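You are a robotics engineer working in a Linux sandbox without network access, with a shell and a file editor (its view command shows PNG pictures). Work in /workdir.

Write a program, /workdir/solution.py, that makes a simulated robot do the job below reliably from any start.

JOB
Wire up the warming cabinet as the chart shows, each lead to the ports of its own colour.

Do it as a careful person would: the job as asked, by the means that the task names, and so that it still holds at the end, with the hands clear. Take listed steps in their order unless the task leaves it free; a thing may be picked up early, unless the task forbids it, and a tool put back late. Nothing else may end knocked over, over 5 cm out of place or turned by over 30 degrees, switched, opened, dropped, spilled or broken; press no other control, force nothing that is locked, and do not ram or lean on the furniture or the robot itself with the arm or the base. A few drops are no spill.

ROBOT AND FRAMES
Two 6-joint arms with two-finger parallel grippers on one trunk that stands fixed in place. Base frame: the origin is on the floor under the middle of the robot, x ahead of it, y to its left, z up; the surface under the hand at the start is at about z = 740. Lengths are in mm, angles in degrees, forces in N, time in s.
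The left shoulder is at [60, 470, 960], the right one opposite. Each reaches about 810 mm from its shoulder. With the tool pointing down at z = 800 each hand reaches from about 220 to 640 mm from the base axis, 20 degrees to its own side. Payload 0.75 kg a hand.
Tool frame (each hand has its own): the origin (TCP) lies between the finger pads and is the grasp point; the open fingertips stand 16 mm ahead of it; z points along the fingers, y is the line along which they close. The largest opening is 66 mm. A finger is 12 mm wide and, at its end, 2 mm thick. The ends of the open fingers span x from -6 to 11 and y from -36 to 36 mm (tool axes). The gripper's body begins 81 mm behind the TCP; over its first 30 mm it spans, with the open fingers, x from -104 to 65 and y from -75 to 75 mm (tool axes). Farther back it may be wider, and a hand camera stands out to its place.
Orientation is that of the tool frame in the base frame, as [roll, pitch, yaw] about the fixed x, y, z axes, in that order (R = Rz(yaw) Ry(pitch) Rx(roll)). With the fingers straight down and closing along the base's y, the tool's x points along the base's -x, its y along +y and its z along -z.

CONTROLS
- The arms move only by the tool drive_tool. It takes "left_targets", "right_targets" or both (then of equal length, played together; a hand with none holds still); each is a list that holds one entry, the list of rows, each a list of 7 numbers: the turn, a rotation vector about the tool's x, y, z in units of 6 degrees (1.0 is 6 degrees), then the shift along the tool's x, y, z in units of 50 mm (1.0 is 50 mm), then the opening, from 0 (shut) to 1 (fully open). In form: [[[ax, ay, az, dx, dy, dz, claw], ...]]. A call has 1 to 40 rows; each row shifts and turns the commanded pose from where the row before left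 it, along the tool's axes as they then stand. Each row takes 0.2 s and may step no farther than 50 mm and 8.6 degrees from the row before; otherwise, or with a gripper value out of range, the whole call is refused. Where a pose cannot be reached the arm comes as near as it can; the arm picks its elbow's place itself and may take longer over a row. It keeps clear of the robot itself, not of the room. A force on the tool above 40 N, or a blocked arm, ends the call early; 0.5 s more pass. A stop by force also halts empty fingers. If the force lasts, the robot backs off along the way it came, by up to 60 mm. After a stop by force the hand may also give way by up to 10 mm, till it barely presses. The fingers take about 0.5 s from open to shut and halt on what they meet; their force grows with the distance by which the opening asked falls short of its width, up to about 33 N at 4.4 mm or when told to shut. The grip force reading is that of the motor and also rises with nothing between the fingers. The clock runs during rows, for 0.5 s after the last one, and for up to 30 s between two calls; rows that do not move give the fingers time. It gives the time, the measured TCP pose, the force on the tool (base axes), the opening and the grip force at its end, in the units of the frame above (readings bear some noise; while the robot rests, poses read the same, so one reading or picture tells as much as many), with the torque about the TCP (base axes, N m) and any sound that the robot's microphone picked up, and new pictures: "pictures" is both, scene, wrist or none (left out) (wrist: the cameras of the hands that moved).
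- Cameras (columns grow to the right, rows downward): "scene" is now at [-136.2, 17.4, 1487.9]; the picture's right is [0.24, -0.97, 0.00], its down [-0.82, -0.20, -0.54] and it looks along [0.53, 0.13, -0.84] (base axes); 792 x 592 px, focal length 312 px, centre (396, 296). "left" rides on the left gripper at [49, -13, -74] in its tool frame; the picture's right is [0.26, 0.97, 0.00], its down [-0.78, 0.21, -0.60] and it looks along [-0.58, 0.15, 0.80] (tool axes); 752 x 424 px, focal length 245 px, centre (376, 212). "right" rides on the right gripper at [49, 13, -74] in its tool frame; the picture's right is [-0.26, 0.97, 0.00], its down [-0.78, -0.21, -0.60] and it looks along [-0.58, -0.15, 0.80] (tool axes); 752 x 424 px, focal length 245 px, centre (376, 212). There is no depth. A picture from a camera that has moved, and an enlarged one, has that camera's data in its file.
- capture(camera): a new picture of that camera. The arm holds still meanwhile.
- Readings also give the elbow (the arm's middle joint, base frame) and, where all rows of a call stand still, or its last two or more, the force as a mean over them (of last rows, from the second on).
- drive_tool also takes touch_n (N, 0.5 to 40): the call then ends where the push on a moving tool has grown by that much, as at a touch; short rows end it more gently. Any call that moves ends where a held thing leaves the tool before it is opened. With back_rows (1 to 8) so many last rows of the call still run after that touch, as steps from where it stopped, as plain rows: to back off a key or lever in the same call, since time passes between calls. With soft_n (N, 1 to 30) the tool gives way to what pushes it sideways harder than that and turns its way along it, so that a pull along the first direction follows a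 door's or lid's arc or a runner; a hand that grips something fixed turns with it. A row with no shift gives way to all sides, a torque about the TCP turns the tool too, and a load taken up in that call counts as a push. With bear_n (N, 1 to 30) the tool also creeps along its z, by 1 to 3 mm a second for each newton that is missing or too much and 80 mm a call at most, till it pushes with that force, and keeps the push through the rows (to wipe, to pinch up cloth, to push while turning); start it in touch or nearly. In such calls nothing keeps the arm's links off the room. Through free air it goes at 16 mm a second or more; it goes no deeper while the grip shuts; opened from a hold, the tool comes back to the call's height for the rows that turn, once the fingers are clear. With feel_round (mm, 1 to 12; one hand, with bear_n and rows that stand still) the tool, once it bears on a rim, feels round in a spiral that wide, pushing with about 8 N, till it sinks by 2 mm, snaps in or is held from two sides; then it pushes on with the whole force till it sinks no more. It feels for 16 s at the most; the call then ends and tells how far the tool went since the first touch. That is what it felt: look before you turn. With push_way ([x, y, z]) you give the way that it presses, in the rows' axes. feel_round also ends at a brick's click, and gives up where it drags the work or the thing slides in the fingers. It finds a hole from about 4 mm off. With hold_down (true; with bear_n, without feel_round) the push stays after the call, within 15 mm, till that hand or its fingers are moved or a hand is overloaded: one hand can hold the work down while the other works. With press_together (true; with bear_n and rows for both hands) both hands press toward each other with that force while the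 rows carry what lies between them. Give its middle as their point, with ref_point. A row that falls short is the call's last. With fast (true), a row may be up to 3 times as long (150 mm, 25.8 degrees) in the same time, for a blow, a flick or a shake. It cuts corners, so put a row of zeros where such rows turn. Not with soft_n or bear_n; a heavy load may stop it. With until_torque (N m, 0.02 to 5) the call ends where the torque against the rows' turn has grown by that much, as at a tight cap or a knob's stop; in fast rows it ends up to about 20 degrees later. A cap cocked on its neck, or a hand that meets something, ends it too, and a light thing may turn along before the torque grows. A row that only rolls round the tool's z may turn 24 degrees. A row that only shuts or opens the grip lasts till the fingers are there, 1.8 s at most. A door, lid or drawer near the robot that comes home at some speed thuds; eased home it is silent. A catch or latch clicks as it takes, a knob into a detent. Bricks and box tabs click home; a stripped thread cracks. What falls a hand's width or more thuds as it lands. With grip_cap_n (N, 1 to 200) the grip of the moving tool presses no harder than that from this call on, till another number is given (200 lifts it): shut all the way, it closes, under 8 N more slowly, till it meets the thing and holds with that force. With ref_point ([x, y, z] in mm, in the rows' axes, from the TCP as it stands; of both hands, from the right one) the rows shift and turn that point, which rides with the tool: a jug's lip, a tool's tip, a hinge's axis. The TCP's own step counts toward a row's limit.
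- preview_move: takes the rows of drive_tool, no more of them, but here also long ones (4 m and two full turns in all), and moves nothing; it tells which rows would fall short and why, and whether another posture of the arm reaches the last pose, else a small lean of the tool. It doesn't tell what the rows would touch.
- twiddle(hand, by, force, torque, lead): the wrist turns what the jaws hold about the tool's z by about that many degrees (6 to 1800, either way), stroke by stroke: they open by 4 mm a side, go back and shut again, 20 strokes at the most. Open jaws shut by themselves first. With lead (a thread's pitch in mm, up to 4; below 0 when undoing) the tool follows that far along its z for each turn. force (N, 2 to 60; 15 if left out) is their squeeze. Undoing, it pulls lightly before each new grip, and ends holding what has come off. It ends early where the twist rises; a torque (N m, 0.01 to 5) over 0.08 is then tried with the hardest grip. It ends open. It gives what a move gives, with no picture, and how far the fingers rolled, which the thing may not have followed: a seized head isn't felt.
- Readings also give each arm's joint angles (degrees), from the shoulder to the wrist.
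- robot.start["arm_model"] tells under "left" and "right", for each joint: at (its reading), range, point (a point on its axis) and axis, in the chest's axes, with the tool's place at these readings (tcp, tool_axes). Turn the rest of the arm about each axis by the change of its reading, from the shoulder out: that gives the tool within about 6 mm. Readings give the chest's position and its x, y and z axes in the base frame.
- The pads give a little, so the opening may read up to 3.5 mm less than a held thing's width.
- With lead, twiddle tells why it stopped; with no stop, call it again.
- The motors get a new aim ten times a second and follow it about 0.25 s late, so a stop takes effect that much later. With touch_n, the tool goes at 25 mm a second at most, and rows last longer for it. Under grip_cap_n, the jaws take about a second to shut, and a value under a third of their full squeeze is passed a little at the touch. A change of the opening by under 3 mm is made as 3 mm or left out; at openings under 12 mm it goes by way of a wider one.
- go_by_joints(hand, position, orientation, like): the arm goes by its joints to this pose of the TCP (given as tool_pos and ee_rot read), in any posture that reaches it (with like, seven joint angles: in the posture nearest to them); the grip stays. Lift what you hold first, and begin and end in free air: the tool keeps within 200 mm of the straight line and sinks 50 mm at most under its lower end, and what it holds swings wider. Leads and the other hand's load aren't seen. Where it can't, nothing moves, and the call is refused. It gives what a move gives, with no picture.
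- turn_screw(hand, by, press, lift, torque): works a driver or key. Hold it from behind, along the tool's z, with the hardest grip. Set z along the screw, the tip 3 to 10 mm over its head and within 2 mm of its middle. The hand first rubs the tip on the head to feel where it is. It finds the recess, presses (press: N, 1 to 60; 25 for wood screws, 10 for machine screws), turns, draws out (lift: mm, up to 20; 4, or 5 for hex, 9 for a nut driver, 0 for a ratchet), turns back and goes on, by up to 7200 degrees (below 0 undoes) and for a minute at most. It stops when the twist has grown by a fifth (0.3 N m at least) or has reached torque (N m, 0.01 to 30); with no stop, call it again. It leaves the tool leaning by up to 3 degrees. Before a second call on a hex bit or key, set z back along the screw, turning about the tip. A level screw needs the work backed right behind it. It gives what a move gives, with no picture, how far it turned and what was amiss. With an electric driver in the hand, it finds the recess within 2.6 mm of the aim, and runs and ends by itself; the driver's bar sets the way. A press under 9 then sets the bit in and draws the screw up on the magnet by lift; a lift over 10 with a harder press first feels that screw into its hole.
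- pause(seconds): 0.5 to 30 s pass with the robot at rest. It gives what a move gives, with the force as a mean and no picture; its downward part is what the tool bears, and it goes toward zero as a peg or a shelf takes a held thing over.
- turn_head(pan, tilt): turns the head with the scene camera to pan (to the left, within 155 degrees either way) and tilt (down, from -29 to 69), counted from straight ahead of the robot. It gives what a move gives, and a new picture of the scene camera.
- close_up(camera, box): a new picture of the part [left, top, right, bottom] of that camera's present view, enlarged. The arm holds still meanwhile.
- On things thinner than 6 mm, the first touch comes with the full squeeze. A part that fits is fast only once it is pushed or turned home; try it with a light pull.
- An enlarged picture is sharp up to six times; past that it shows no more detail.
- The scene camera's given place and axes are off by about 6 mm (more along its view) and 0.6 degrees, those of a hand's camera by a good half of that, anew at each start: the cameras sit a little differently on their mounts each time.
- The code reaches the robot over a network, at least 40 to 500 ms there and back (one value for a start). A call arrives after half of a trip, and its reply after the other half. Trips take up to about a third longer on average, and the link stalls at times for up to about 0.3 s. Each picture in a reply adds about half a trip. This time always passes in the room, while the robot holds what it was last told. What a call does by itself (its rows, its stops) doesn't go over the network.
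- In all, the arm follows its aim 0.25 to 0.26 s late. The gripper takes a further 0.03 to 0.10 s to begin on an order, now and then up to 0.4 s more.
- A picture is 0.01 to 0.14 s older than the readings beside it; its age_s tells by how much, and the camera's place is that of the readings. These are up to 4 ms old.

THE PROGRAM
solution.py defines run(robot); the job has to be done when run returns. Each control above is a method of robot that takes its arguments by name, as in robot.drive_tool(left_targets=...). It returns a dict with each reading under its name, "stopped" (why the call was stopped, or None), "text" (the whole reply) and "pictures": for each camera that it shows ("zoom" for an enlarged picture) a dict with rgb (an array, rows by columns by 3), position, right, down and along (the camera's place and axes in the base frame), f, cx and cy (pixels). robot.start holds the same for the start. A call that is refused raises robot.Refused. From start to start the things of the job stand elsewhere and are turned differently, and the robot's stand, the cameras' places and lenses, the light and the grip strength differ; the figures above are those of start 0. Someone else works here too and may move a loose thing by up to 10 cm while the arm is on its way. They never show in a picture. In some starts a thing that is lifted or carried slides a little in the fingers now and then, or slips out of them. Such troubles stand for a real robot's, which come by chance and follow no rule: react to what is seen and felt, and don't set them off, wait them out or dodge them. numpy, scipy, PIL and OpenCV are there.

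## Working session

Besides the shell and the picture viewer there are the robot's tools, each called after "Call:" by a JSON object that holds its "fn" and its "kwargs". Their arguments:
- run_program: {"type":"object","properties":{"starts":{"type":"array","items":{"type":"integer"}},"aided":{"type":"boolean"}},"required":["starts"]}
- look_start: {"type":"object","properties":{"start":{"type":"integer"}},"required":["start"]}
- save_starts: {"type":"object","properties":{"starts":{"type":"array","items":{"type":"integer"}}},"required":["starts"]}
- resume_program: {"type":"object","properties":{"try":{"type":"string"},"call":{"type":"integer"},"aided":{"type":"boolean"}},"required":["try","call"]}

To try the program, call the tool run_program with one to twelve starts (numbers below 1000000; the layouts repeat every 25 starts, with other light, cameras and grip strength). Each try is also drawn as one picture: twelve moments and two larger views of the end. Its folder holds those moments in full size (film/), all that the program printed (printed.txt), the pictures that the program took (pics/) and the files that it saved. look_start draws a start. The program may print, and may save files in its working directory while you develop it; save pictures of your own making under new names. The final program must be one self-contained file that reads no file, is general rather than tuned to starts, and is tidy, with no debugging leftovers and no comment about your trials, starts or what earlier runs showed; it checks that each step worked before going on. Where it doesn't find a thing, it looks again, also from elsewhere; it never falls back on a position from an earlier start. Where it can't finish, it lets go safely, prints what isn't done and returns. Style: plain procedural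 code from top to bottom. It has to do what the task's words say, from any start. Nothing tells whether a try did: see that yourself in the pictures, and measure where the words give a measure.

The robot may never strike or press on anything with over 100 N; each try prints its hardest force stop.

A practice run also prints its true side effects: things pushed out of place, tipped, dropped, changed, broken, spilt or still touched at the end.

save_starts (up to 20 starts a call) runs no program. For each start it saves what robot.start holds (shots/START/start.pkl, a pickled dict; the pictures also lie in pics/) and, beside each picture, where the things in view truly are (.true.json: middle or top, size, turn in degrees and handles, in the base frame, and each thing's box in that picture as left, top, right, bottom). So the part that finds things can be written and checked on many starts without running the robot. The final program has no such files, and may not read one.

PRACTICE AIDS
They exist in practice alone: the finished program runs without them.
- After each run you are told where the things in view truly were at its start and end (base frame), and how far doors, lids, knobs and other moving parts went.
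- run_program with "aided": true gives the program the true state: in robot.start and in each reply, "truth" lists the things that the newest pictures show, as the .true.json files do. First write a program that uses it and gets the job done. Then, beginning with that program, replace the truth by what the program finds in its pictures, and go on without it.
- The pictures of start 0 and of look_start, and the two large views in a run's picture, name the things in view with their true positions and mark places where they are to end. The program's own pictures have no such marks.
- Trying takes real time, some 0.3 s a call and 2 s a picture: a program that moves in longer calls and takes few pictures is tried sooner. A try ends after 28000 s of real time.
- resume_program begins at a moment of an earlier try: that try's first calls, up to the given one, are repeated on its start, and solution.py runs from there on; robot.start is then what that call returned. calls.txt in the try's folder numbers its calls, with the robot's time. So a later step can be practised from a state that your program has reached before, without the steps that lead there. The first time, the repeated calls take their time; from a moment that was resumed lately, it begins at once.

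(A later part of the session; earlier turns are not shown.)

View /workdir/dev/a.png

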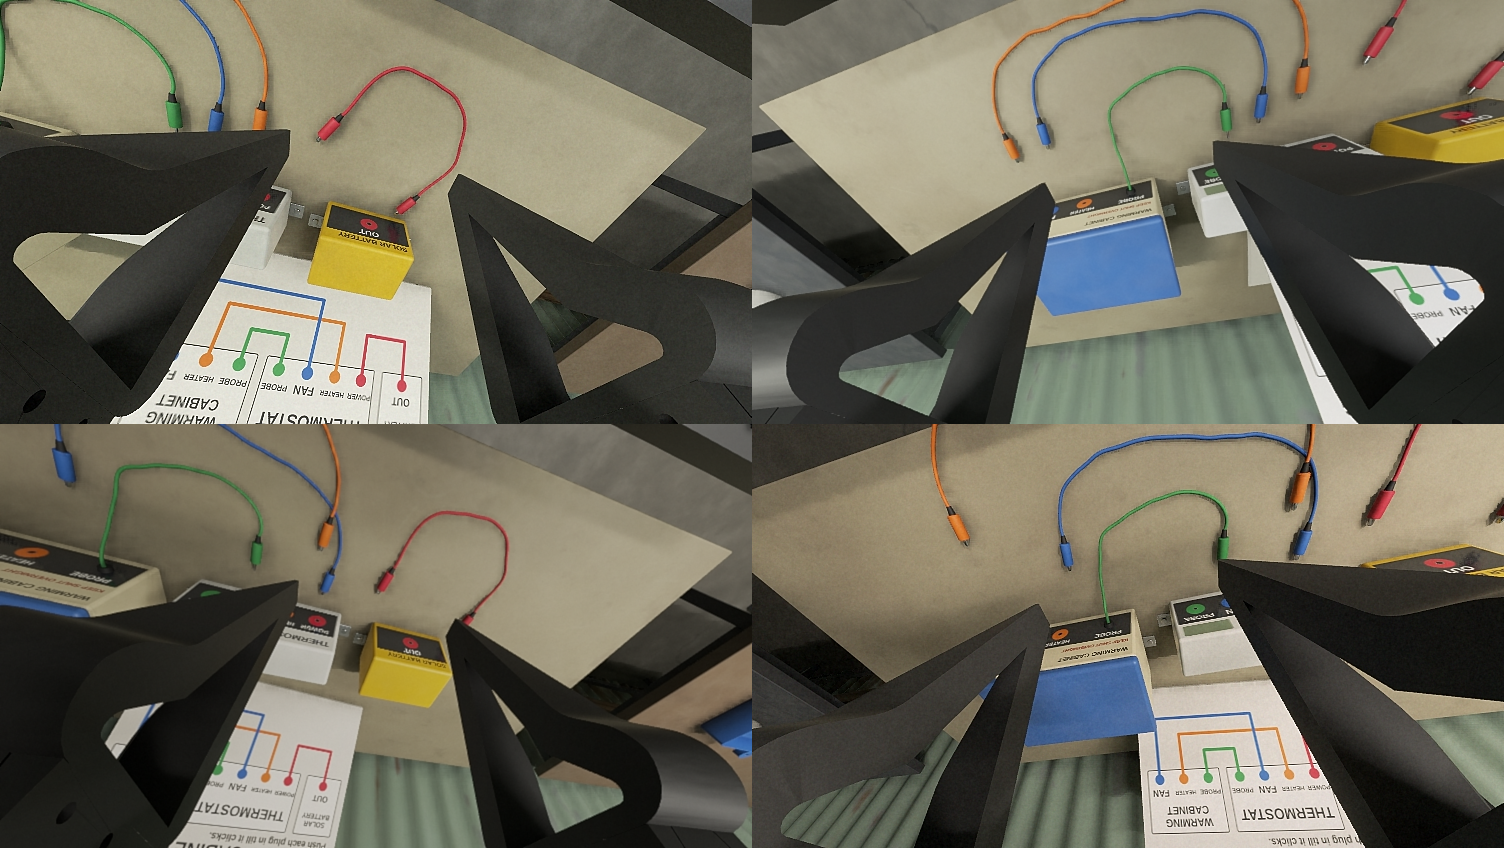

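```bash
cd /workdir; cat > dev/base.py <<'E'
import math, time, pickle
import numpy as np, cv2
from scipy.spatial.transform import Rotation as Rot
np.set_printoptions(precision=2, suppress=True, linewidth=200)
S = {}
LOG = []
def keep(r, tag):
    S['r'] = r
    LOG.append((tag, {k: v for k, v in r.items() if k != 'pictures'}, {c: {a: b for a, b in p.items() if a != 'rgb'} for c, p in r.get('pictures', {}).items()}))
    return r
def pose(h):
    r = S['r']
    return np.array(r[h + '_tool_pos'], float), Rot.from_euler('xyz', r[h + '_ee_rot'], degrees=True).as_matrix()
def tool(tilt, yaw=0.0):
    return (Rot.from_euler('z', yaw, degrees=True) * Rot.from_euler('y', 180 - tilt, degrees=True)).as_matrix()
def rows_to(p0, R0, p1, R1, claw, step=40.0, n=None):
    rv = Rot.from_matrix(R0.T @ R1).as_rotvec()
    n = n or max(1, int(math.ceil(max(np.linalg.norm(p1 - p0) / step, np.degrees(np.linalg.norm(rv)) / 7))))
    rows = []
    R = R0
    for i in range(n):
        d = R.T @ (p1 - p0) / n
        rows.append([*(np.degrees(rv) / n / 6), *(d / 50), claw])
        R = R @ Rot.from_rotvec(rv / n).as_matrix()
    return [[float(x) for x in r] for r in rows]
def show(h, tag=''):
    r = S['r']
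    print(tag, 't', r['t'], h, r[h + '_tool_pos'], r[h + '_ee_rot'], 'F', r[h + '_wrist_force'], 'gap', r[h + '_finger_gap'], r[h + '_finger_force'], r['stopped'])
def go(robot, h, p, R, claw, **kw):
    p0, R0 = pose(h)
    rows = rows_to(p0, R0, np.array(p, float), R, claw, kw.pop('step', 40.0))
    r = keep(robot.drive_tool(**{h + '_targets': [rows]}, **kw), 'go')
    show(h, 'go %s' % np.array(p))
    return r
E
cat > dev/t1.py <<'E'
def run(robot):
    import os
    print(os.getcwd(), os.listdir('.'))
    keep(robot.start, 'start')
    go(robot, 'left', [330, 430, 1080], tool(0), 1)
    print(S['r']['text'])
    for i in range(3):
        keep(robot.drive_tool(left_targets=[[[0, 0, 0, 0, 0, 0, 1]]]), 'z'); show('left', 'zero')
    go(robot, 'left', [330, 430, 1080], tool(0), 1)
    go(robot, 'left', [330, 430, 1080], tool(0), 1)
    go(robot, 'right', [330, -430, 1080], tool(0), 1)
    r = keep(robot.turn_head(pan=0, tilt=50), 'head')
    print(r['text'])
    for box in ([200, 200, 400, 350], [400, 200, 600, 350], [330, 230, 462, 329]):
        t = time.time()
        r = keep(robot.close_up(camera='scene', box=box), 'cu')
        print(time.time() - t, r['text'], {k: (v if k != 'rgb' else v.shape) for k, v in r['pictures']['zoom'].items()})
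    go(robot, 'left', [420, 160, 860], tool(25), 0.5)
    go(robot, 'left', [440, 160, 800], tool(25), 0.5, pictures='both')
    print(S['r']['text'])
    r = keep(robot.close_up(camera='left', box=[250, 80, 500, 221]), 'cu')
    print(r['text'], {k: (v if k != 'rgb' else v.shape) for k, v in r['pictures']['zoom'].items()})
    go(robot, 'left', [440, 160, 800], tool(25), 0.2, pictures='wrist')
    go(robot, 'right', [400, -130, 900], tool(45, 75), 1, pictures='both')
    go(robot, 'right', [420, -30, 830], tool(45, 80), 1, pictures='both')
    pickle.dump(LOG, open('log.pkl', 'wb'))
E
cat dev/base.py dev/t1.py > solution.py
```

```text
(no output)
```

Call:
{"fn": "run_program", "kwargs": {"starts": [0], "aided": true}}

```text
start 0: the program crashed; ended at 12 s after 11 calls; force stops 0; side effects: none; picture: runs/004_start0/film.png
truly, at the start (base frame, mm): red lead middle [343.0, 389.0, 743.0]; red plug middle [434.0, 474.0, 747.0], turned -87.0 degrees; red plug middle [442.0, 314.0, 747.0], turned -87.0 degrees; orange lead middle [257.0, 52.0, 742.0]; orange plug middle [414.0, 233.0, 747.0], turned -105.0 degrees; orange plug middle [306.0, -183.0, 747.0], turned -105.0 degrees; blue lead middle [288.0, -25.0, 743.0]; blue plug middle [374.0, 134.0, 747.0], turned -88.0 degrees; blue plug middle [388.0, -186.0, 747.0], turned -88.0 degrees; green lead middle [390.0, -30.0, 749.0]; green plug middle [432.0, 64.0, 747.0], turned -87.0 degrees
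truly, at the end (base frame, mm): red lead middle [343.0, 389.0, 743.0]; red plug middle [434.0, 474.0, 747.0], turned -87.0 degrees; red plug middle [442.0, 314.0, 747.0], turned -87.0 degrees; orange lead middle [257.0, 52.0, 742.0]; orange plug middle [414.0, 233.0, 747.0], turned -105.0 degrees; orange plug middle [306.0, -183.0, 747.0], turned -105.0 degrees; blue lead middle [288.0, -25.0, 743.0]; blue plug middle [374.0, 134.0, 747.0], turned -88.0 degrees; blue plug middle [388.0, -186.0, 747.0], turned -88.0 degrees; green lead middle [390.0, -30.0, 749.0]; green plug middle [432.0, 64.0, 747.0], turned -87.0 degrees
329.6, 430.8, 1079.3] [179.9, -0.1, -179.9] F [9.7, 0.3, 4.3] gap 65.9 0.1 None
go [ 330 -430 1080] t 9.3 right [332.5, -428.9, 1079.0] [179.2, -0.3, 179.9] F [9.2, 0.8, 3.4] gap 65.9 0.1 None
t: 10.8
left_tool_pos: [329.6, 430.8, 1079.3]
left_ee_rot: [179.9, -0.1, -179.9]
left_wrist_force: [9.4, -0.5, 4.4]
left_wrist_torque: [-0.08, 0.13, -0.02]
left_finger_gap: 65.9
left_finger_force: 0.0
left_joint angles: [8.3, -16.3, 0.0, 103.5, -0.1, 92.9, 8.4]
left_elbow: [32.9, 474.2, 1265.0]
right_tool_pos: [332.4, -430.3, 1079.0]
right_ee_rot: [179.2, -0.4, 179.7]
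right_wrist_force: [9.6, 2.5, 4.2]
right_wrist_torque: [-0.02, -0.34, -0.01]
right_finger_gap: 65.9
right_finger_force: 0.0
right_joint angles: [7.7, -15.6, 0.0, 103.0, 0.9, 92.9, 8.0]
right_elbow: [37.0, -472.9, 1265.0]
chest position: [0.0, 0.1, 960.0]
chest axes: [[1.0, 0.0, 0.0], [0.0, 1.0, 0.0], [0.0, 0.0, 1.0]]
head pan, tilt: [-0.1, 50.0]
0.847435712814331 3.95 times; it has an f, cx and cy of its own {'position': array([-126.2,   -0.2, 1497.6]), 'right': array([-0., -1.,  0.]), 'down': array([-0.77,  0.  , -0.64]), 'along': array([ 0.64, -0.  , -0.77]), 'f': 1230.1, 'cx': 774.9, 'cy': 378.9, 'age_s': 0.019, 'rgb': (592, 792, 3)}
0.9095375537872314 3.95 times; it has an f, cx and cy of its own {'position': array([-126.2,   -0.2, 1497.6]), 'right': array([-0., -1.,  0.]), 'down': array([-0.77,  0.  , -0.64]), 'along': array([ 0.64, -0.  , -0.77]), 'f': 1230.1, 'cx': -14.5, 'cy': 378.9, 'age_s': 0.027, 'rgb': (592, 792, 3)}
0.7731285095214844 5.98 times; it has an f, cx and cy of its own {'position': array([-126.2,   -0.2, 1497.6]), 'right': array([-0., -1.,  0.]), 'down': array([-0.77,  0.  , -0.64]), 'along': array([ 0.64, -0.  , -0.77]), 'f': 1863.8, 'cx': 396.0, 'cy': 394.7, 'age_s': 0.045, 'rgb': (592, 792, 3)}
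Traceback (most recent call last):
  File "solution.py", line 52, in run
    go(robot, 'left', [420, 160, 860], tool(25), 0.5)
    ~~^^^^^^^^^^^^^^^^^^^^^^^^^^^^^^^^^^^^^^^^^^^^^^^
  File "solution.py", line 30, in go
    p0, R0 = pose(h)
             ~~~~^^^
  File "solution.py", line 13, in pose
    return np.array(r[h + '_tool_pos'], float), Rot.from_euler('xyz', r[h + '_ee_rot'], degrees=True).as_matrix()
                    ~^^^^^^^^^^^^^^^^^
KeyError: 'left_tool_pos'
```

```bash
cd /workdir; ls -R runs/004_start0 | head -40; head -40 runs/004_start0/printed.txt; cat runs/004_start0/calls.txt | cut -c1-200; sed -i "s/^    S\['r'\] = r$/    if 'left_tool_pos' in r: S['r'] = r/" dev/base.py; cat dev/base.py dev/t1.py > solution.py
```

```text
runs/004_start0:
calls.txt
film
film.png
pics
printed.txt
solution.py

runs/004_start0/film:
00_0s.png
01_0s.png
02_5s.png
03_5s.png
04_5s.png
05_5s.png
06_11s.png
07_11s.png
08_11s.png
09_11s.png
10_12s.png
11_12s.png

runs/004_start0/pics:
000_left.json
000_left.png
000_right.json
000_right.png
000_scene.json
000_scene.png
009_scene.json
009_scene.png
010_zoom.json
010_zoom.png
011_zoom.json
011_zoom.png
012_zoom.json
012_zoom.png
/workdir/runs/004_start0 ['.link', 'solution.py', 'printed.txt', 'pics']
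go [ 330  430 1080] t 1.5 left [333.2, 427.8, 1078.0] [-179.8, -0.4, -179.9] F [9.0, -1.6, 3.3] gap 65.9 0.1 None
t: 1.5
left_tool_pos: [333.2, 427.8, 1078.0]
left_ee_rot: [-179.8, -0.4, -179.9]
left_wrist_force: [9.0, -1.6, 3.3]
left_wrist_torque: [0.05, -0.28, 0.03]
left_finger_gap: 65.9
left_finger_force: 0.1
left_joint angles: [8.6, -15.4, 0.0, 102.9, 0.3, 92.8, 8.6]
left_elbow: [38.0, 473.2, 1265.1]
right_tool_pos: [349.3, -57.9, 997.6]
right_ee_rot: [-179.2, -0.5, -179.9]
right_wrist_force: [1.3, 3.1, 1.5]
right_wrist_torque: [0.04, -0.09, -0.03]
right_finger_gap: 65.9
right_finger_force: 0.1
right_joint angles: [55.0, 31.4, 0.0, 56.3, 0.0, 93.3, 54.8]
right_elbow: [179.0, -299.9, 1185.0]
left joints allow a turn about the tool's z of: [180.0, -160.0]
chest position: [0.0, 0.1, 960.0]
chest axes: [[1.0, 0.0, 0.0], [0.0, 1.0, 0.0], [0.0, 0.0, 1.0]]
head pan, tilt: [13.8, 57.2]
zero t 2.5 left [332.8, 429.0, 1078.3] [-179.7, -0.4, -179.8] F [8.4, -2.6, 3.2] gap 65.9 0.0 None
zero t 3.5 left [332.8, 429.0, 1078.3] [-179.7, -0.4, -179.8] F [8.8, -1.8, 3.1] gap 65.9 0.0 None
zero t 4.5 left [332.8, 429.0, 1078.3] [-179.7, -0.4, -179.8] F [9.5, -2.2, 4.0] gap 65.9 0.0 None
go [ 330  430 1080] t 5.5 left [329.8, 429.7, 1079.9] [-179.7, -0.1, 179.7] F [9.2, -1.3, 4.2] gap 65.9 0.0 None
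go [ 330  430 1080] t 6.5 left [329.6, 430.8, 1079.3] [179.9, -0.1, -179.9] F [9.7, 0.3, 4.3] gap 65.9 0.1 None
go [ 330 -430 1080] t 9.3 right [332.5, -428.9, 1079.0] [179.2, -0.3, 179.9] F [9.2, 0.8, 3.4] gap 65.9 0.1 None
t: 10.8
left_tool_pos: [329.6, 430.8, 1079.3]
left_ee_rot: [179.9, -0.1, -179.9]
left_wrist_force: [9.4, -0.5, 4.4]
left_wrist_torque: [-0.08, 0.13, -0.02]
left_finger_gap: 65.9
left_finger_force: 0.0
left_joint angles: [8.3, -16.3, 0.0, 103.5, -0.1, 92.9, 8.4]
left_elbow: [32.9, 474.2, 1265.0]
right_tool_pos: [332.4, -430.3, 1079.0]
right_ee_rot: [179.2, -0.4, 179.7]
1 1.5 s drive_tool
2 2.5 s drive_tool
3 3.5 s drive_tool
4 4.5 s drive_tool
5 5.5 s drive_tool
6 6.5 s drive_tool
7 9.3 s drive_tool
8 10.8 s turn_head
9 11.2 s close_up
10 11.7 s close_up
11 12.1 s close_up
```

Call:
{"fn": "run_program", "kwargs": {"starts": [0], "aided": true}}

```text
start 0: the program ran to its end; ended at 24 s after 17 calls; force stops 0; side effects: none; picture: runs/005_start0/film.png
truly, at the start (base frame, mm): red lead middle [343.0, 389.0, 743.0]; red plug middle [434.0, 474.0, 747.0], turned -87.0 degrees; red plug middle [442.0, 314.0, 747.0], turned -87.0 degrees; orange lead middle [257.0, 52.0, 742.0]; orange plug middle [414.0, 233.0, 747.0], turned -105.0 degrees; orange plug middle [306.0, -183.0, 747.0], turned -105.0 degrees; blue lead middle [288.0, -25.0, 743.0]; blue plug middle [374.0, 134.0, 747.0], turned -88.0 degrees; blue plug middle [388.0, -186.0, 747.0], turned -88.0 degrees; green lead middle [390.0, -30.0, 749.0]; green plug middle [432.0, 64.0, 747.0], turned -87.0 degrees
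truly, at the end (base frame, mm): red lead middle [343.0, 389.0, 743.0]; red plug middle [434.0, 474.0, 747.0], turned -87.0 degrees; red plug middle [442.0, 314.0, 747.0], turned -87.0 degrees; orange lead middle [257.0, 52.0, 742.0]; orange plug middle [414.0, 233.0, 747.0], turned -105.0 degrees; orange plug middle [306.0, -183.0, 747.0], turned -105.0 degrees; blue lead middle [288.0, -25.0, 743.0]; blue plug middle [374.0, 134.0, 747.0], turned -88.0 degrees; blue plug middle [388.0, -186.0, 747.0], turned -88.0 degrees; green lead middle [390.0, -30.0, 749.0]; green plug middle [432.0, 64.0, 747.0], turned -87.0 degrees; wiring chart middle [730.0, 330.0, 873.0], turned -85.0 degrees
82568 3.95 times; it has an f, cx and cy of its own {'position': array([-126.3,    0. , 1497.5]), 'right': array([ 0., -1.,  0.]), 'down': array([-0.77, -0.  , -0.64]), 'along': array([ 0.64,  0.  , -0.77]), 'f': 1230.1, 'cx': 774.9, 'cy': 378.9, 'age_s': 0.023, 'rgb': (592, 792, 3)}
0.7490034103393555 3.95 times; it has an f, cx and cy of its own {'position': array([-126.3,    0. , 1497.5]), 'right': array([ 0., -1.,  0.]), 'down': array([-0.77, -0.  , -0.64]), 'along': array([ 0.64,  0.  , -0.77]), 'f': 1230.1, 'cx': -14.5, 'cy': 378.9, 'age_s': 0.041, 'rgb': (592, 792, 3)}
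0.7467608451843262 5.98 times; it has an f, cx and cy of its own {'position': array([-126.3,    0. , 1497.5]), 'right': array([ 0., -1.,  0.]), 'down': array([-0.77, -0.  , -0.64]), 'along': array([ 0.64,  0.  , -0.77]), 'f': 1863.8, 'cx': 396.0, 'cy': 394.7, 'age_s': 0.025, 'rgb': (592, 792, 3)}
go [420 160 860] t 15.0 left [419.3, 165.1, 863.6] [179.5, 25.4, -179.8] F [-6.1, 7.9, 1.2] gap 33.1 0.1 None
go [440 160 800] t 16.2 left [439.5, 156.8, 800.3] [179.6, 25.1, 179.4] F [-7.0, 6.7, 3.3] gap 33.1 0.2 None
t: 16.2
left_tool_pos: [439.5, 156.8, 800.3]
left_ee_rot: [179.6, 25.1, 179.4]
left_wrist_force: [-7.0, 6.7, 3.3]
left_wrist_torque: [0.19, 0.11, 0.13]
left_finger_gap: 33.1
left_finger_force: 0.2
left_joint angles: [46.8, 31.9, 0.0, 100.5, -33.3, 34.6, 71.8]
left_elbow: [203.1, 318.0, 1182.9]
right_tool_pos: [332.9, -430.2, 1078.4]
right_ee_rot: [179.2, -0.3, 179.7]
right_wrist_force: [11.3, 1.8, 4.2]
right_wrist_torque: [-0.01, -0.34, -0.01]
right_finger_gap: 65.9
right_finger_force: 0.2
right_joint angles: [7.7, -15.5, 0.0, 103.0, 0.9, 92.8, 7.9]
right_elbow: [36.9, -473.1, 1264.9]
left joints allow a turn about the tool's z of: [240.0, -100.0]
chest position: [0.0, 0.1, 960.0]
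chest axes: [[1.0, 0.0, 0.0], [0.0, 1.0, 0.0], [0.0, 0.0, 1.0]]
head pan, tilt: [0.1, 50.1]
3.01 times; it has an f, cx and cy of its own {'position': array([364.8, 142.6, 845.4]), 'right': array([-0.22,  0.97, -0.1 ]), 'down': array([0.45, 0.2 , 0.87]), 'along': array([ 0.86,  0.15, -0.48]), 'f': 738.0, 'cx': 379.0, 'cy': 396.9, 'age_s': 0.019, 'rgb': (424, 752, 3)}
go [440 160 800] t 18.5 left [443.3, 157.3, 799.4] [-179.4, 25.2, -179.6] F [2.1, -3.6, 2.6] gap 13.0 0.0 None
go [ 400 -130  900] t 22.0 right [394.0, -135.3, 901.8] [-179.0, 44.7, -104.1] F [-8.1, -6.0, 1.6] gap 65.9 0.1 None
go [420 -30 830] t 23.9 right [419.8, -29.4, 831.2] [179.8, 45.2, -100.1] F [-8.6, -8.2, 3.3] gap 65.9 0.0 None
```

```bash
cd /workdir; ls runs/005_start0/pics; cat > dev/cat.py <<'E'
import sys,cv2,numpy as np
# usage: cat.py out ncols scale files...
out,nc,sc=sys.argv[1],int(sys.argv[2]),float(sys.argv[3])
ims=[]
for f in sys.argv[4:]:
    im=cv2.imread(f)
    im=cv2.resize(im,None,fx=sc,fy=sc,interpolation=cv2.INTER_AREA if sc<1 else cv2.INTER_CUBIC)
    cv2.putText(im,'/'.join(f.split('/')[-1:])[:-4],(3,14),0,0.5,(0,255,255),1)
    ims.append(im)
H=max(i.shape[0] for i in ims);W=max(i.shape[1] for i in ims)
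ims=[cv2.copyMakeBorder(i,0,H-i.shape[0],0,W-i.shape[1],0) for i in ims]
while len(ims)%nc: ims.append(np.zeros_like(ims[0]))
cv2.imwrite(out,np.vstack([np.hstack(ims[i:i+nc]) for i in range(0,len(ims),nc)]))
E
P=runs/005_start0/pics; python3 dev/cat.py dev/a.png 2 1 $P/009_scene.png $P/010_zoom.png $P/011_zoom.png $P/012_zoom.png
```

```text
000_left.json
000_left.png
000_right.json
000_right.png
000_scene.json
000_scene.png
009_scene.json
009_scene.png
010_zoom.json
010_zoom.png
011_zoom.json
011_zoom.png
012_zoom.json
012_zoom.png
014_left.json
014_left.png
014_scene.json
014_scene.png
015_zoom.json
015_zoom.png
016_left.json
016_left.png
017_right.json
017_right.png
017_scene.json
017_scene.png
018_right.json
018_right.png
018_scene.json
018_scene.png
```

View /workdir/dev/a.png

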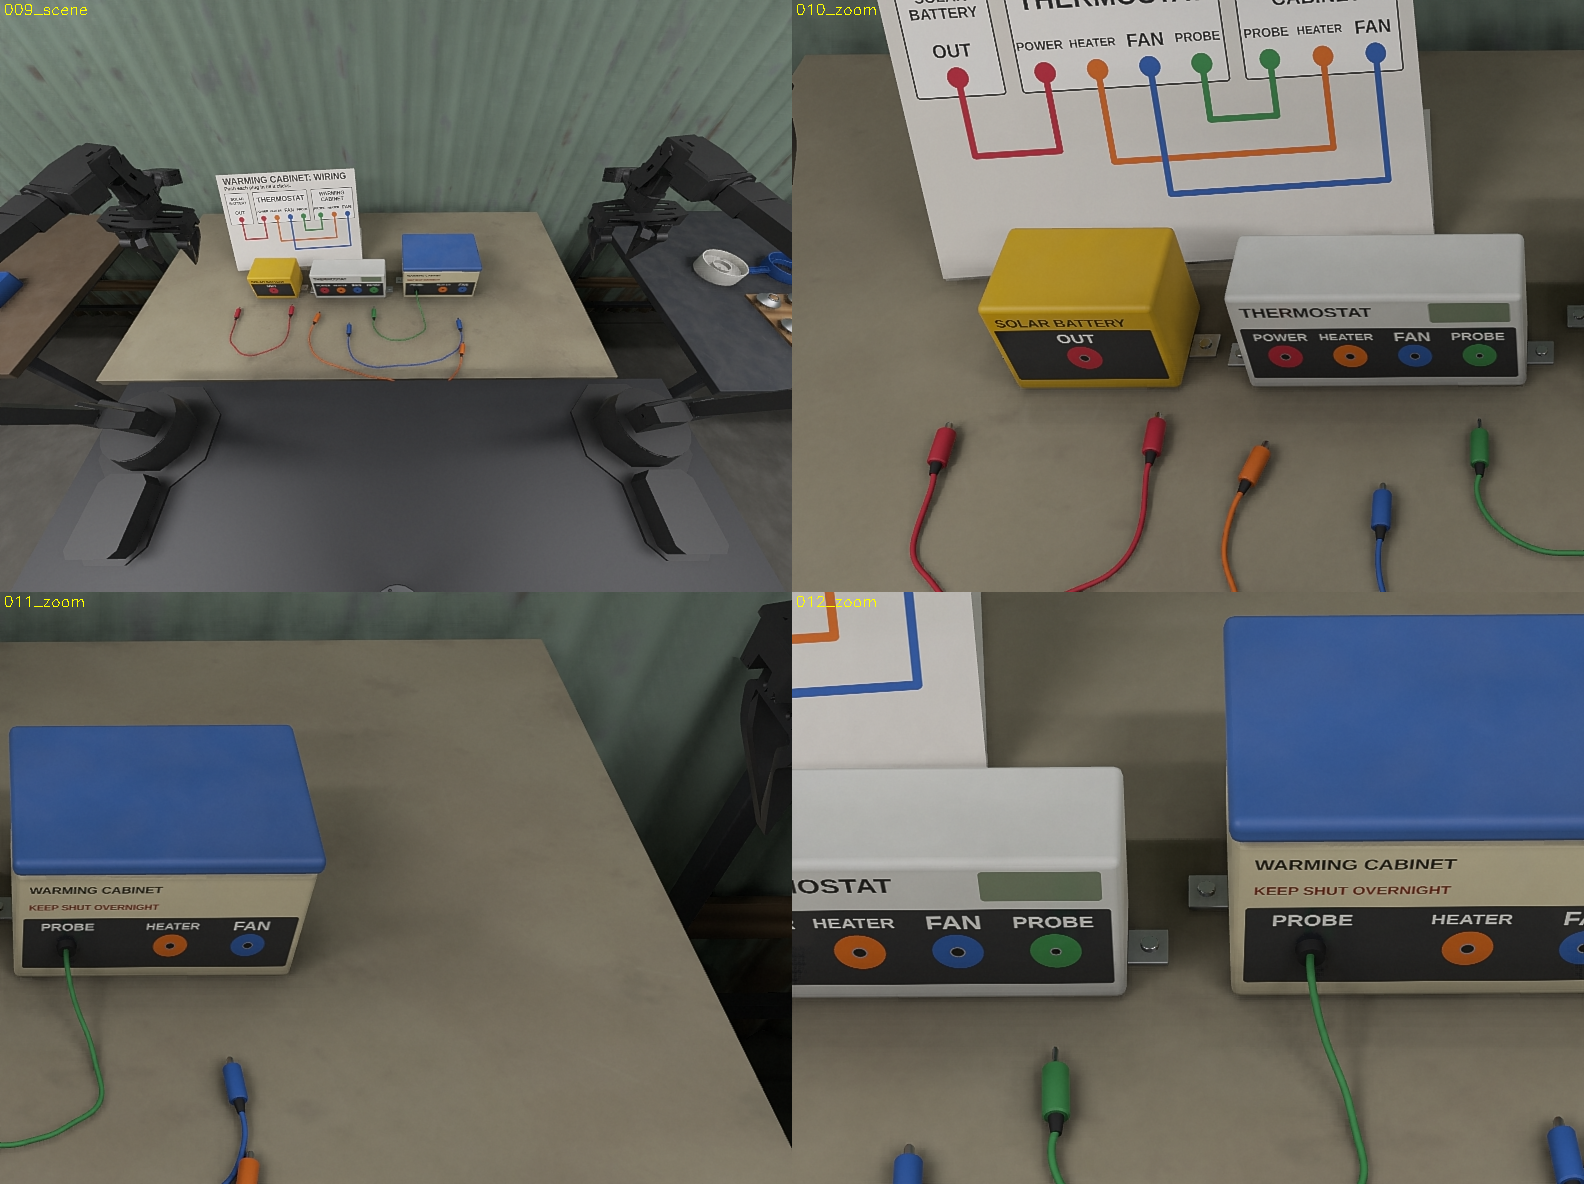

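```bash
cd /workdir; P=runs/005_start0/pics; python3 dev/cat.py dev/a.png 2 1 $P/014_left.png $P/015_zoom.png $P/016_left.png $P/017_right.png $P/018_right.png $P/018_scene.png; cat $P/015_zoom.json
```

```text
{"position": [364.8, 142.6, 845.4], "right": [-0.224, 0.9691, -0.103], "down": [0.4495, 0.1964, 0.8714], "along": [0.8648, 0.1489, -0.4796], "f": 738.0, "cx": 379.0, "cy": 396.9, "age_s": 0.019}
```

View /workdir/dev/a.png

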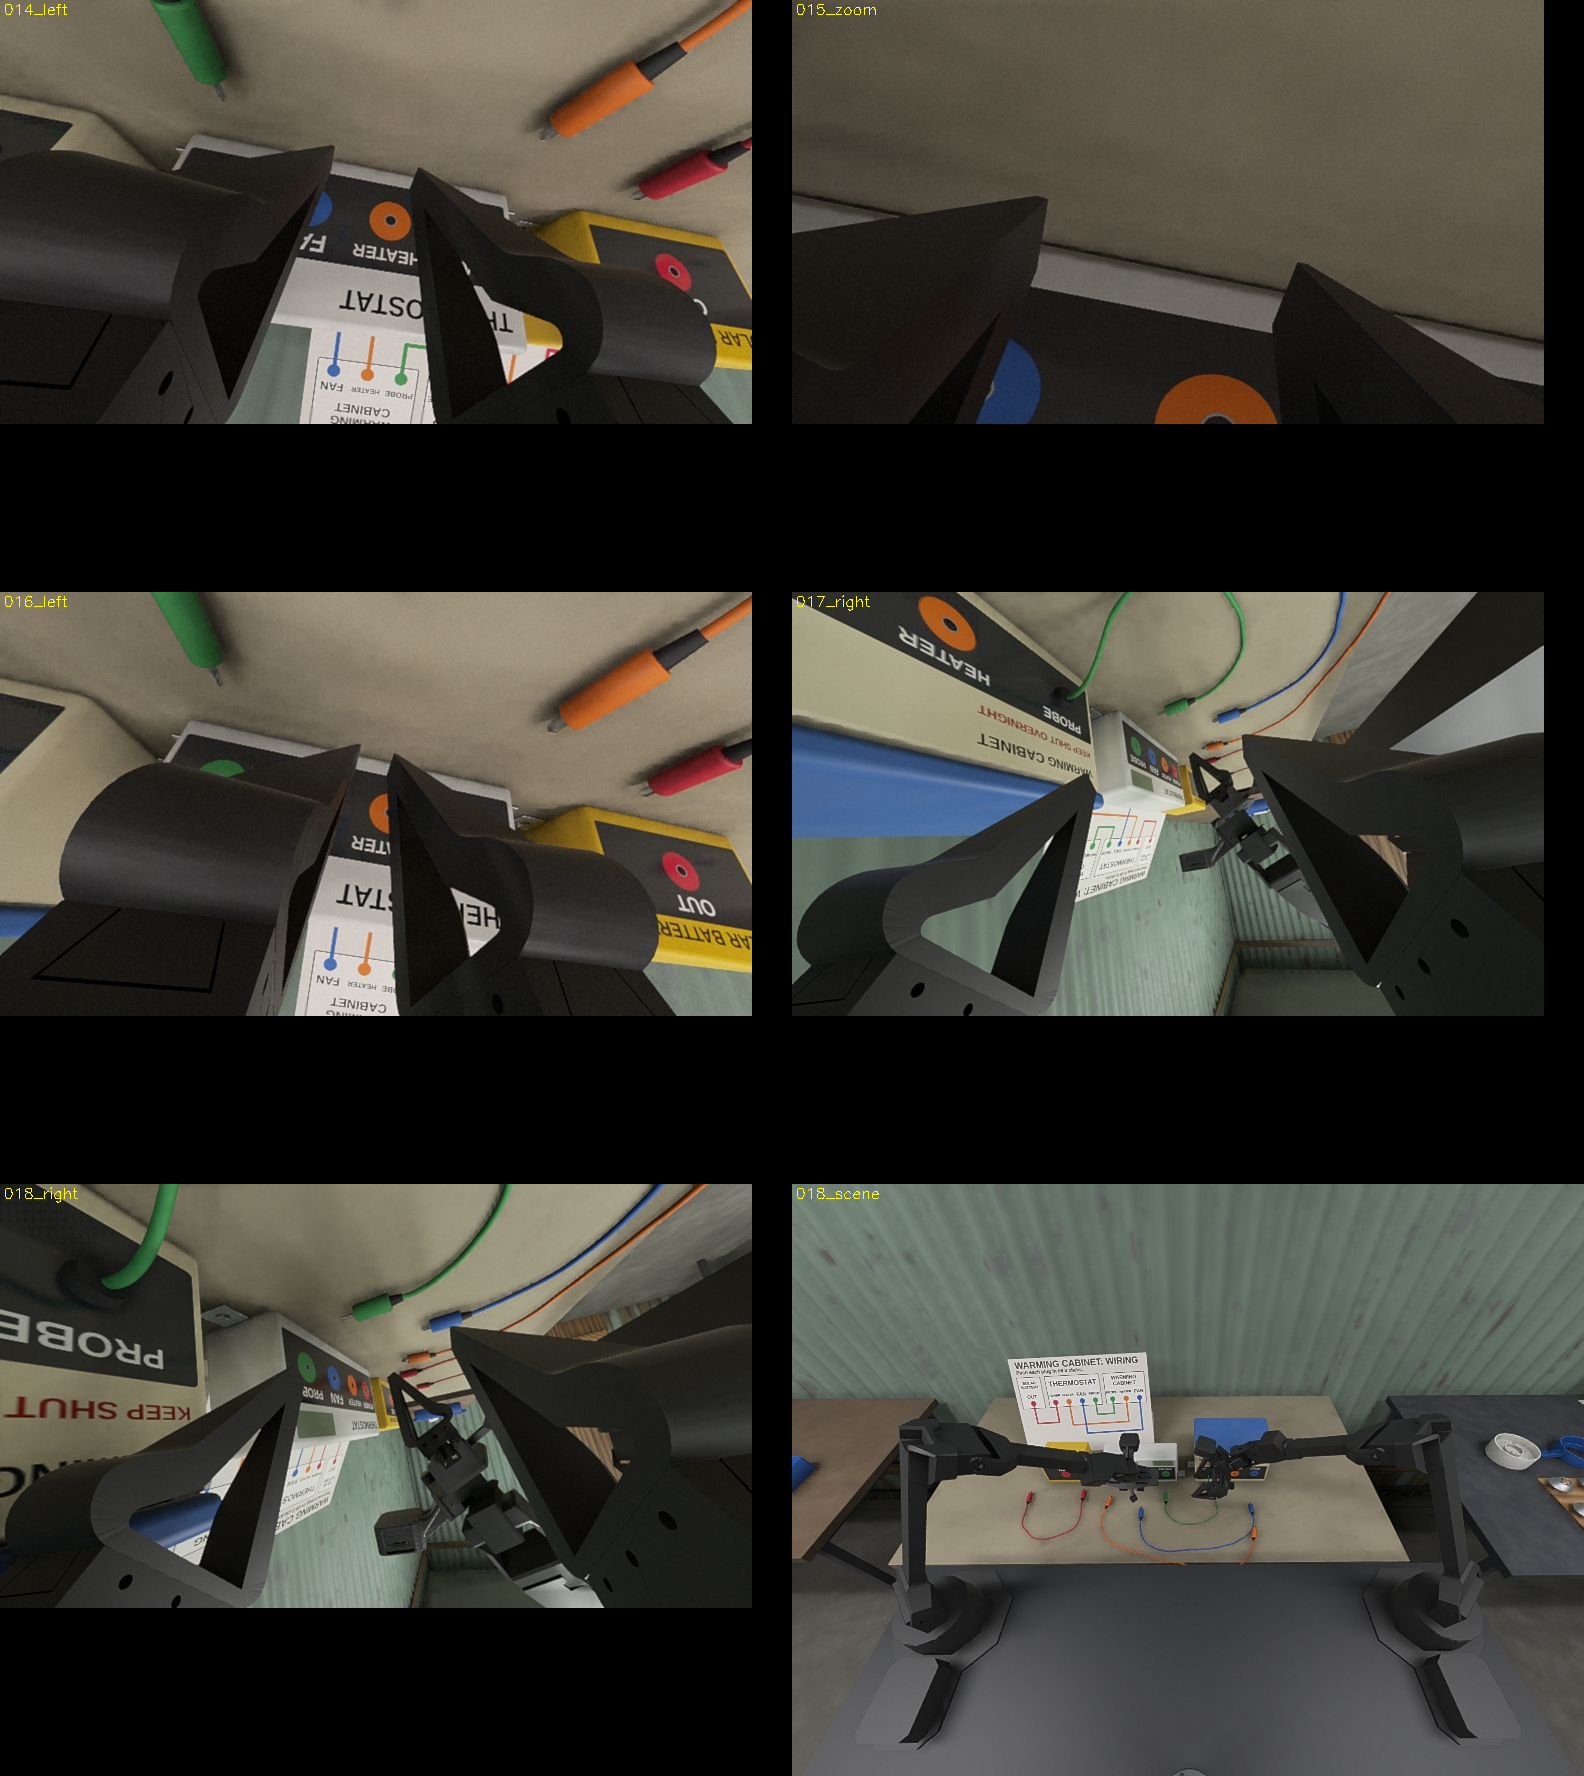

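```bash
cd /workdir; cat > dev/geo.py <<'E'
import json,cv2,numpy as np
np.set_printoptions(precision=1,suppress=True)
def load(p):
    c=json.load(open(p+'.json')); c={k:np.array(v) if isinstance(v,list) else v for k,v in c.items()}
    c['rgb']=cv2.imread(p+'.png')[:,:,::-1].copy(); return c
def ray(c,u,v): return c['along']+c['right']*(u-c['cx'])/c['f']+c['down']*(v-c['cy'])/c['f']
def onz(c,u,v,z):
    d=ray(c,u,v); return c['position']+d*(z-c['position'][2])/d[2]
def onx(c,u,v,x):
    d=ray(c,u,v); return c['position']+d*(x-c['position'][0])/d[0]
if __name__=='__main__':
    c=load('runs/005_start0/pics/012_zoom')
    print('green plug',onz(c,263,1090-592,747),onz(c,263,1048-592,747),onz(c,265,1133-592,747))
    f=onz(c,250,996-592,740);print('thermo foot',f)
    for u,v in [(68,952),(166,951),(264,951),(238,951),(290,951),(264,934),(264,968),(264,860)]: print(onx(c,u,v-592,f[0]))
    print('back top',onz(c,264,768-592,onx(c,264,865-592,f[0])[2]))
    f=onz(c,675,994-592,740);print('cab foot',f)
    for u,v in [(675,948),(519,950),(675,830),(440,948)]: print(onx(c,u,v-592,f[0]))
    c=load('runs/005_start0/pics/010_zoom')
    f=onz(c,1090-792,388,740);print('bat foot',f)
    for u,v in [(1084,357),(1084,310)]: print(onx(c,u-792,v,f[0]))
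    f=onz(c,1290-792,386,740);print('th foot',f)
    for u,v in [(1285,356),(1350,356),(1415,356),(1479,355)]: print(onx(c,u-792,v,f[0]))
    c=load('runs/005_start0/pics/011_zoom')
    f=onz(c,200,975-592,740);print('cab foot',f)
    for u,v in [(67,946),(170,945),(247,945)]: print(onx(c,u,v-592,f[0]))
E
python3 dev/geo.py
```

```text
green plug [433.8  67.3 747. ] [460.6  68.6 747. ] [407.5  65.1 747. ]
thermo foot [500.9  77.7 740. ]
[500.9 169.  775.3]
[500.9 118.6 776.1]
[500.9  68.4 776.2]
[500.9  81.7 776.2]
[500.9  55.  776.2]
[500.9  67.7 789.3]
[500.9  69.1 762.8]
[500.9  64.7 843.5]
back top [569.1  68.1 840. ]
cab foot [ 502.5 -146.7  740. ]
[ 502.5 -142.4  776.9]
[502.5 -62.5 775.3]
[ 502.5 -132.6  862.6]
[502.5 -21.9 776.8]
bat foot [497.4 381.3 740. ]
[497.4 374.7 777.8]
[497.4 358.7 830.9]
th foot [499.7 222.  740. ]
[499.7 219.6 776.5]
[499.7 169.1 776.6]
[499.7 118.7 776.7]
[499.7  68.9 777.9]
cab foot [ 503.3 -171.1  740. ]
[503.3 -62.8 775.2]
[ 503.3 -142.8  776.5]
[ 503.3 -202.7  776.6]
```

```bash
cd /workdir; cat >> dev/base.py <<'E'
MOUNT = {}
def mounts(start):
    for h in ('left', 'right'):
        c = start['pictures'][h]; p, R = pose(h)
        MOUNT[h] = (R.T @ (c['position'] - p), R.T @ np.array([c['right'], c['down'], c['along']]).T, c['f'], c['cx'], c['cy'])
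def zoom(robot, h, P, k):
    p, R = pose(h); t, M, f, cx, cy = MOUNT[h]
    q = (R @ M).T @ (np.array(P, float) - p - R @ t)
    u, v = cx + f * q[0] / q[2], cy + f * q[1] / q[2]
    w, hh = cx / k, cy / k
    u = min(max(u, w), 2 * cx - w); v = min(max(v, hh), 2 * cy - hh)
    r = robot.close_up(camera=h, box=[u - w, v - hh, u + w, v + hh])
    keep(r, 'zoom')
    return r['pictures']['zoom']
def rel(robot, h, d, claw, **kw):
    p, R = pose(h)
    r = keep(robot.drive_tool(**{h + '_targets': [[[0, 0, 0, *map(float, R.T @ np.array(d, float) / 50), claw]]]}, **kw), 'rel')
    show(h, 'rel %s' % np.array(d))
    return r
E
cat > dev/t2.py <<'E'
def run(robot):
    keep(robot.start, 'start'); mounts(robot.start)
    go(robot, 'right', [330, -330, 1050], tool(0), 1)
    go(robot, 'left', [400, 233, 880], tool(25, -15), 1)
    for c in (1, 0.6, 0.22, 0):
        keep(robot.drive_tool(left_targets=[[[0, 0, 0, 0, 0, 0, c]]]), 'c'); show('left')
        p, R = pose('left')
        zoom(robot, 'left', p + R @ [0, 0, 8], 3)
    go(robot, 'left', [405, 235, 810], tool(25, -15), 1)
    zoom(robot, 'left', [414, 233, 747], 3)
    go(robot, 'left', [408, 235, 780], tool(25, -15), 0.6)
    zoom(robot, 'left', [414, 233, 747], 3)
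    go(robot, 'left', [400, 144, 830], tool(25, 0), 1)
    go(robot, 'left', [420, 144, 815], tool(25, 0), 1)
    zoom(robot, 'left', [500, 144, 777], 3)
    for ax in (1, 2, 0):
        for d in (3, 3, 3, -3, -3, -3, -3, -3, -3, 3, 3, 3):
            v = np.zeros(3); v[ax] = d
            rel(robot, 'left', v, 1)
            zoom(robot, 'left', [500, 144, 777], 3)
    go(robot, 'left', [400, 144, 900], tool(0, 0), 0.22)
    go(robot, 'right', [350, -60, 950], tool(70, 90), 1)
    go(robot, 'right', [400, 20, 900], tool(70, 90), 1, pictures='wrist')
    p, R = pose('left')
    zoom(robot, 'right', p + R @ [0, 0, -20], 3)
    pickle.dump(LOG, open('log.pkl', 'wb'))
E
cat dev/base.py dev/t2.py > solution.py
```

```text
(no output)
```

Call:
{"fn": "run_program", "kwargs": {"starts": [0], "aided": true}}

```text
start 0: the program ran to its end; ended at 77 s after 93 calls; force stops 0; side effects: none; picture: runs/006_start0/film.png
truly, at the start (base frame, mm): red lead middle [343.0, 389.0, 743.0]; red plug middle [434.0, 474.0, 747.0], turned -87.0 degrees; red plug middle [442.0, 314.0, 747.0], turned -87.0 degrees; orange lead middle [257.0, 52.0, 742.0]; orange plug middle [414.0, 233.0, 747.0], turned -105.0 degrees; orange plug middle [306.0, -183.0, 747.0], turned -105.0 degrees; blue lead middle [288.0, -25.0, 743.0]; blue plug middle [374.0, 134.0, 747.0], turned -88.0 degrees; blue plug middle [388.0, -186.0, 747.0], turned -88.0 degrees; green lead middle [390.0, -30.0, 749.0]; green plug middle [432.0, 64.0, 747.0], turned -87.0 degrees
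truly, at the end (base frame, mm): red lead middle [343.0, 389.0, 743.0]; red plug middle [434.0, 474.0, 747.0], turned -87.0 degrees; red plug middle [442.0, 314.0, 747.0], turned -87.0 degrees; orange lead middle [257.0, 52.0, 742.0]; orange plug middle [414.0, 233.0, 747.0], turned -105.0 degrees; orange plug middle [306.0, -183.0, 747.0], turned -105.0 degrees; blue lead middle [288.0, -25.0, 743.0]; blue plug middle [374.0, 134.0, 747.0], turned -88.0 degrees; blue plug middle [388.0, -186.0, 747.0], turned -88.0 degrees; green lead middle [390.0, -30.0, 749.0]; green plug middle [432.0, 64.0, 747.0], turned -87.0 degrees; wiring chart middle [730.0, 330.0, 873.0], turned -85.0 degrees
141.9, 808.5] [179.0, 24.2, 179.9] F [5.1, -5.5, -2.6] gap 65.9 0.1 None
rel [ 0.  0. -3.] t 42.6 left [419.3, 141.0, 808.9] [179.3, 24.4, 180.0] F [2.2, -3.8, -1.9] gap 65.9 0.1 None
rel [ 0.  0. -3.] t 44.0 left [420.2, 140.0, 809.3] [179.6, 24.7, -179.8] F [2.2, -3.4, 1.3] gap 65.9 0.0 None
rel [ 0.  0. -3.] t 45.5 left [421.0, 139.2, 809.7] [-180.0, 25.0, -179.6] F [2.3, -2.8, 2.5] gap 65.9 0.1 None
rel [ 0.  0. -3.] t 46.9 left [421.6, 138.5, 808.9] [-179.7, 25.2, -179.5] F [1.8, -2.2, 3.8] gap 65.9 0.1 None
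rel [0. 0. 3.] t 48.4 left [421.4, 138.6, 808.7] [-179.7, 25.1, -179.5] F [1.3, -0.8, 1.3] gap 65.9 0.0 None
rel [0. 0. 3.] t 49.8 left [420.6, 139.8, 808.1] [180.0, 24.9, -179.6] F [2.0, -2.3, -0.4] gap 65.9 0.0 None
rel [0. 0. 3.] t 51.3 left [419.9, 140.5, 807.7] [179.6, 24.7, -179.8] F [3.0, -4.1, -2.8] gap 65.9 0.0 None
rel [3. 0. 0.] t 52.7 left [420.7, 142.9, 807.4] [179.2, 24.3, -180.0] F [-3.3, 3.4, -2.3] gap 65.9 0.2 None
rel [3. 0. 0.] t 54.1 left [424.2, 141.5, 810.2] [179.5, 24.5, -179.8] F [-5.6, 5.5, 0.6] gap 65.9 0.2 None
rel [3. 0. 0.] t 55.6 left [426.3, 141.9, 811.4] [179.6, 24.6, -179.8] F [-6.2, 5.9, 0.3] gap 65.9 0.0 None
rel [-3.  0.  0.] t 57.0 left [426.7, 142.1, 811.6] [179.6, 24.6, -179.8] F [-1.9, 3.9, -0.1] gap 65.9 0.0 None
rel [-3.  0.  0.] t 58.4 left [424.9, 140.9, 811.2] [179.7, 24.6, -179.6] F [4.5, -5.5, -0.4] gap 65.9 0.1 None
rel [-3.  0.  0.] t 59.9 left [421.9, 141.1, 809.4] [179.5, 24.5, -179.7] F [5.3, -5.2, -1.2] gap 65.9 0.1 None
rel [-3.  0.  0.] t 61.3 left [418.0, 142.7, 806.8] [179.1, 24.3, -179.8] F [5.8, -6.4, -2.6] gap 65.9 0.1 None
rel [-3.  0.  0.] t 62.8 left [414.1, 142.8, 804.5] [178.9, 24.1, -179.9] F [7.9, -7.7, -3.7] gap 65.9 0.0 None
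rel [-3.  0.  0.] t 64.2 left [410.6, 143.9, 802.1] [178.6, 24.0, 179.9] F [7.9, -9.0, -5.4] gap 65.9 0.0 None
rel [3. 0. 0.] t 65.6 left [410.7, 143.9, 802.1] [178.5, 24.0, 179.9] F [2.8, -3.9, -3.9] gap 65.9 0.1 None
rel [3. 0. 0.] t 67.1 left [412.8, 145.0, 802.6] [178.5, 24.0, 179.8] F [-2.4, 2.0, -4.7] gap 65.9 0.1 None
rel [3. 0. 0.] t 68.5 left [416.1, 144.6, 804.2] [178.7, 24.1, 179.9] F [-2.7, 3.0, -3.2] gap 65.9 0.1 None
go [400 144 900] t 70.5 left [399.9, 143.6, 893.5] [179.6, -0.3, -180.0] F [-1.3, 0.3, -5.4] gap 14.0 0.0 None
go [350 -60 950] t 74.5 right [347.8, -66.3, 953.5] [-179.0, 69.5, -89.4] F [-7.6, -6.4, 2.2] gap 65.9 0.0 None
go [400  20 900] t 75.9 right [398.7, 20.6, 900.0] [-180.0, 70.3, -89.8] F [-8.8, -8.7, 2.6] gap 65.9 0.1 None
```

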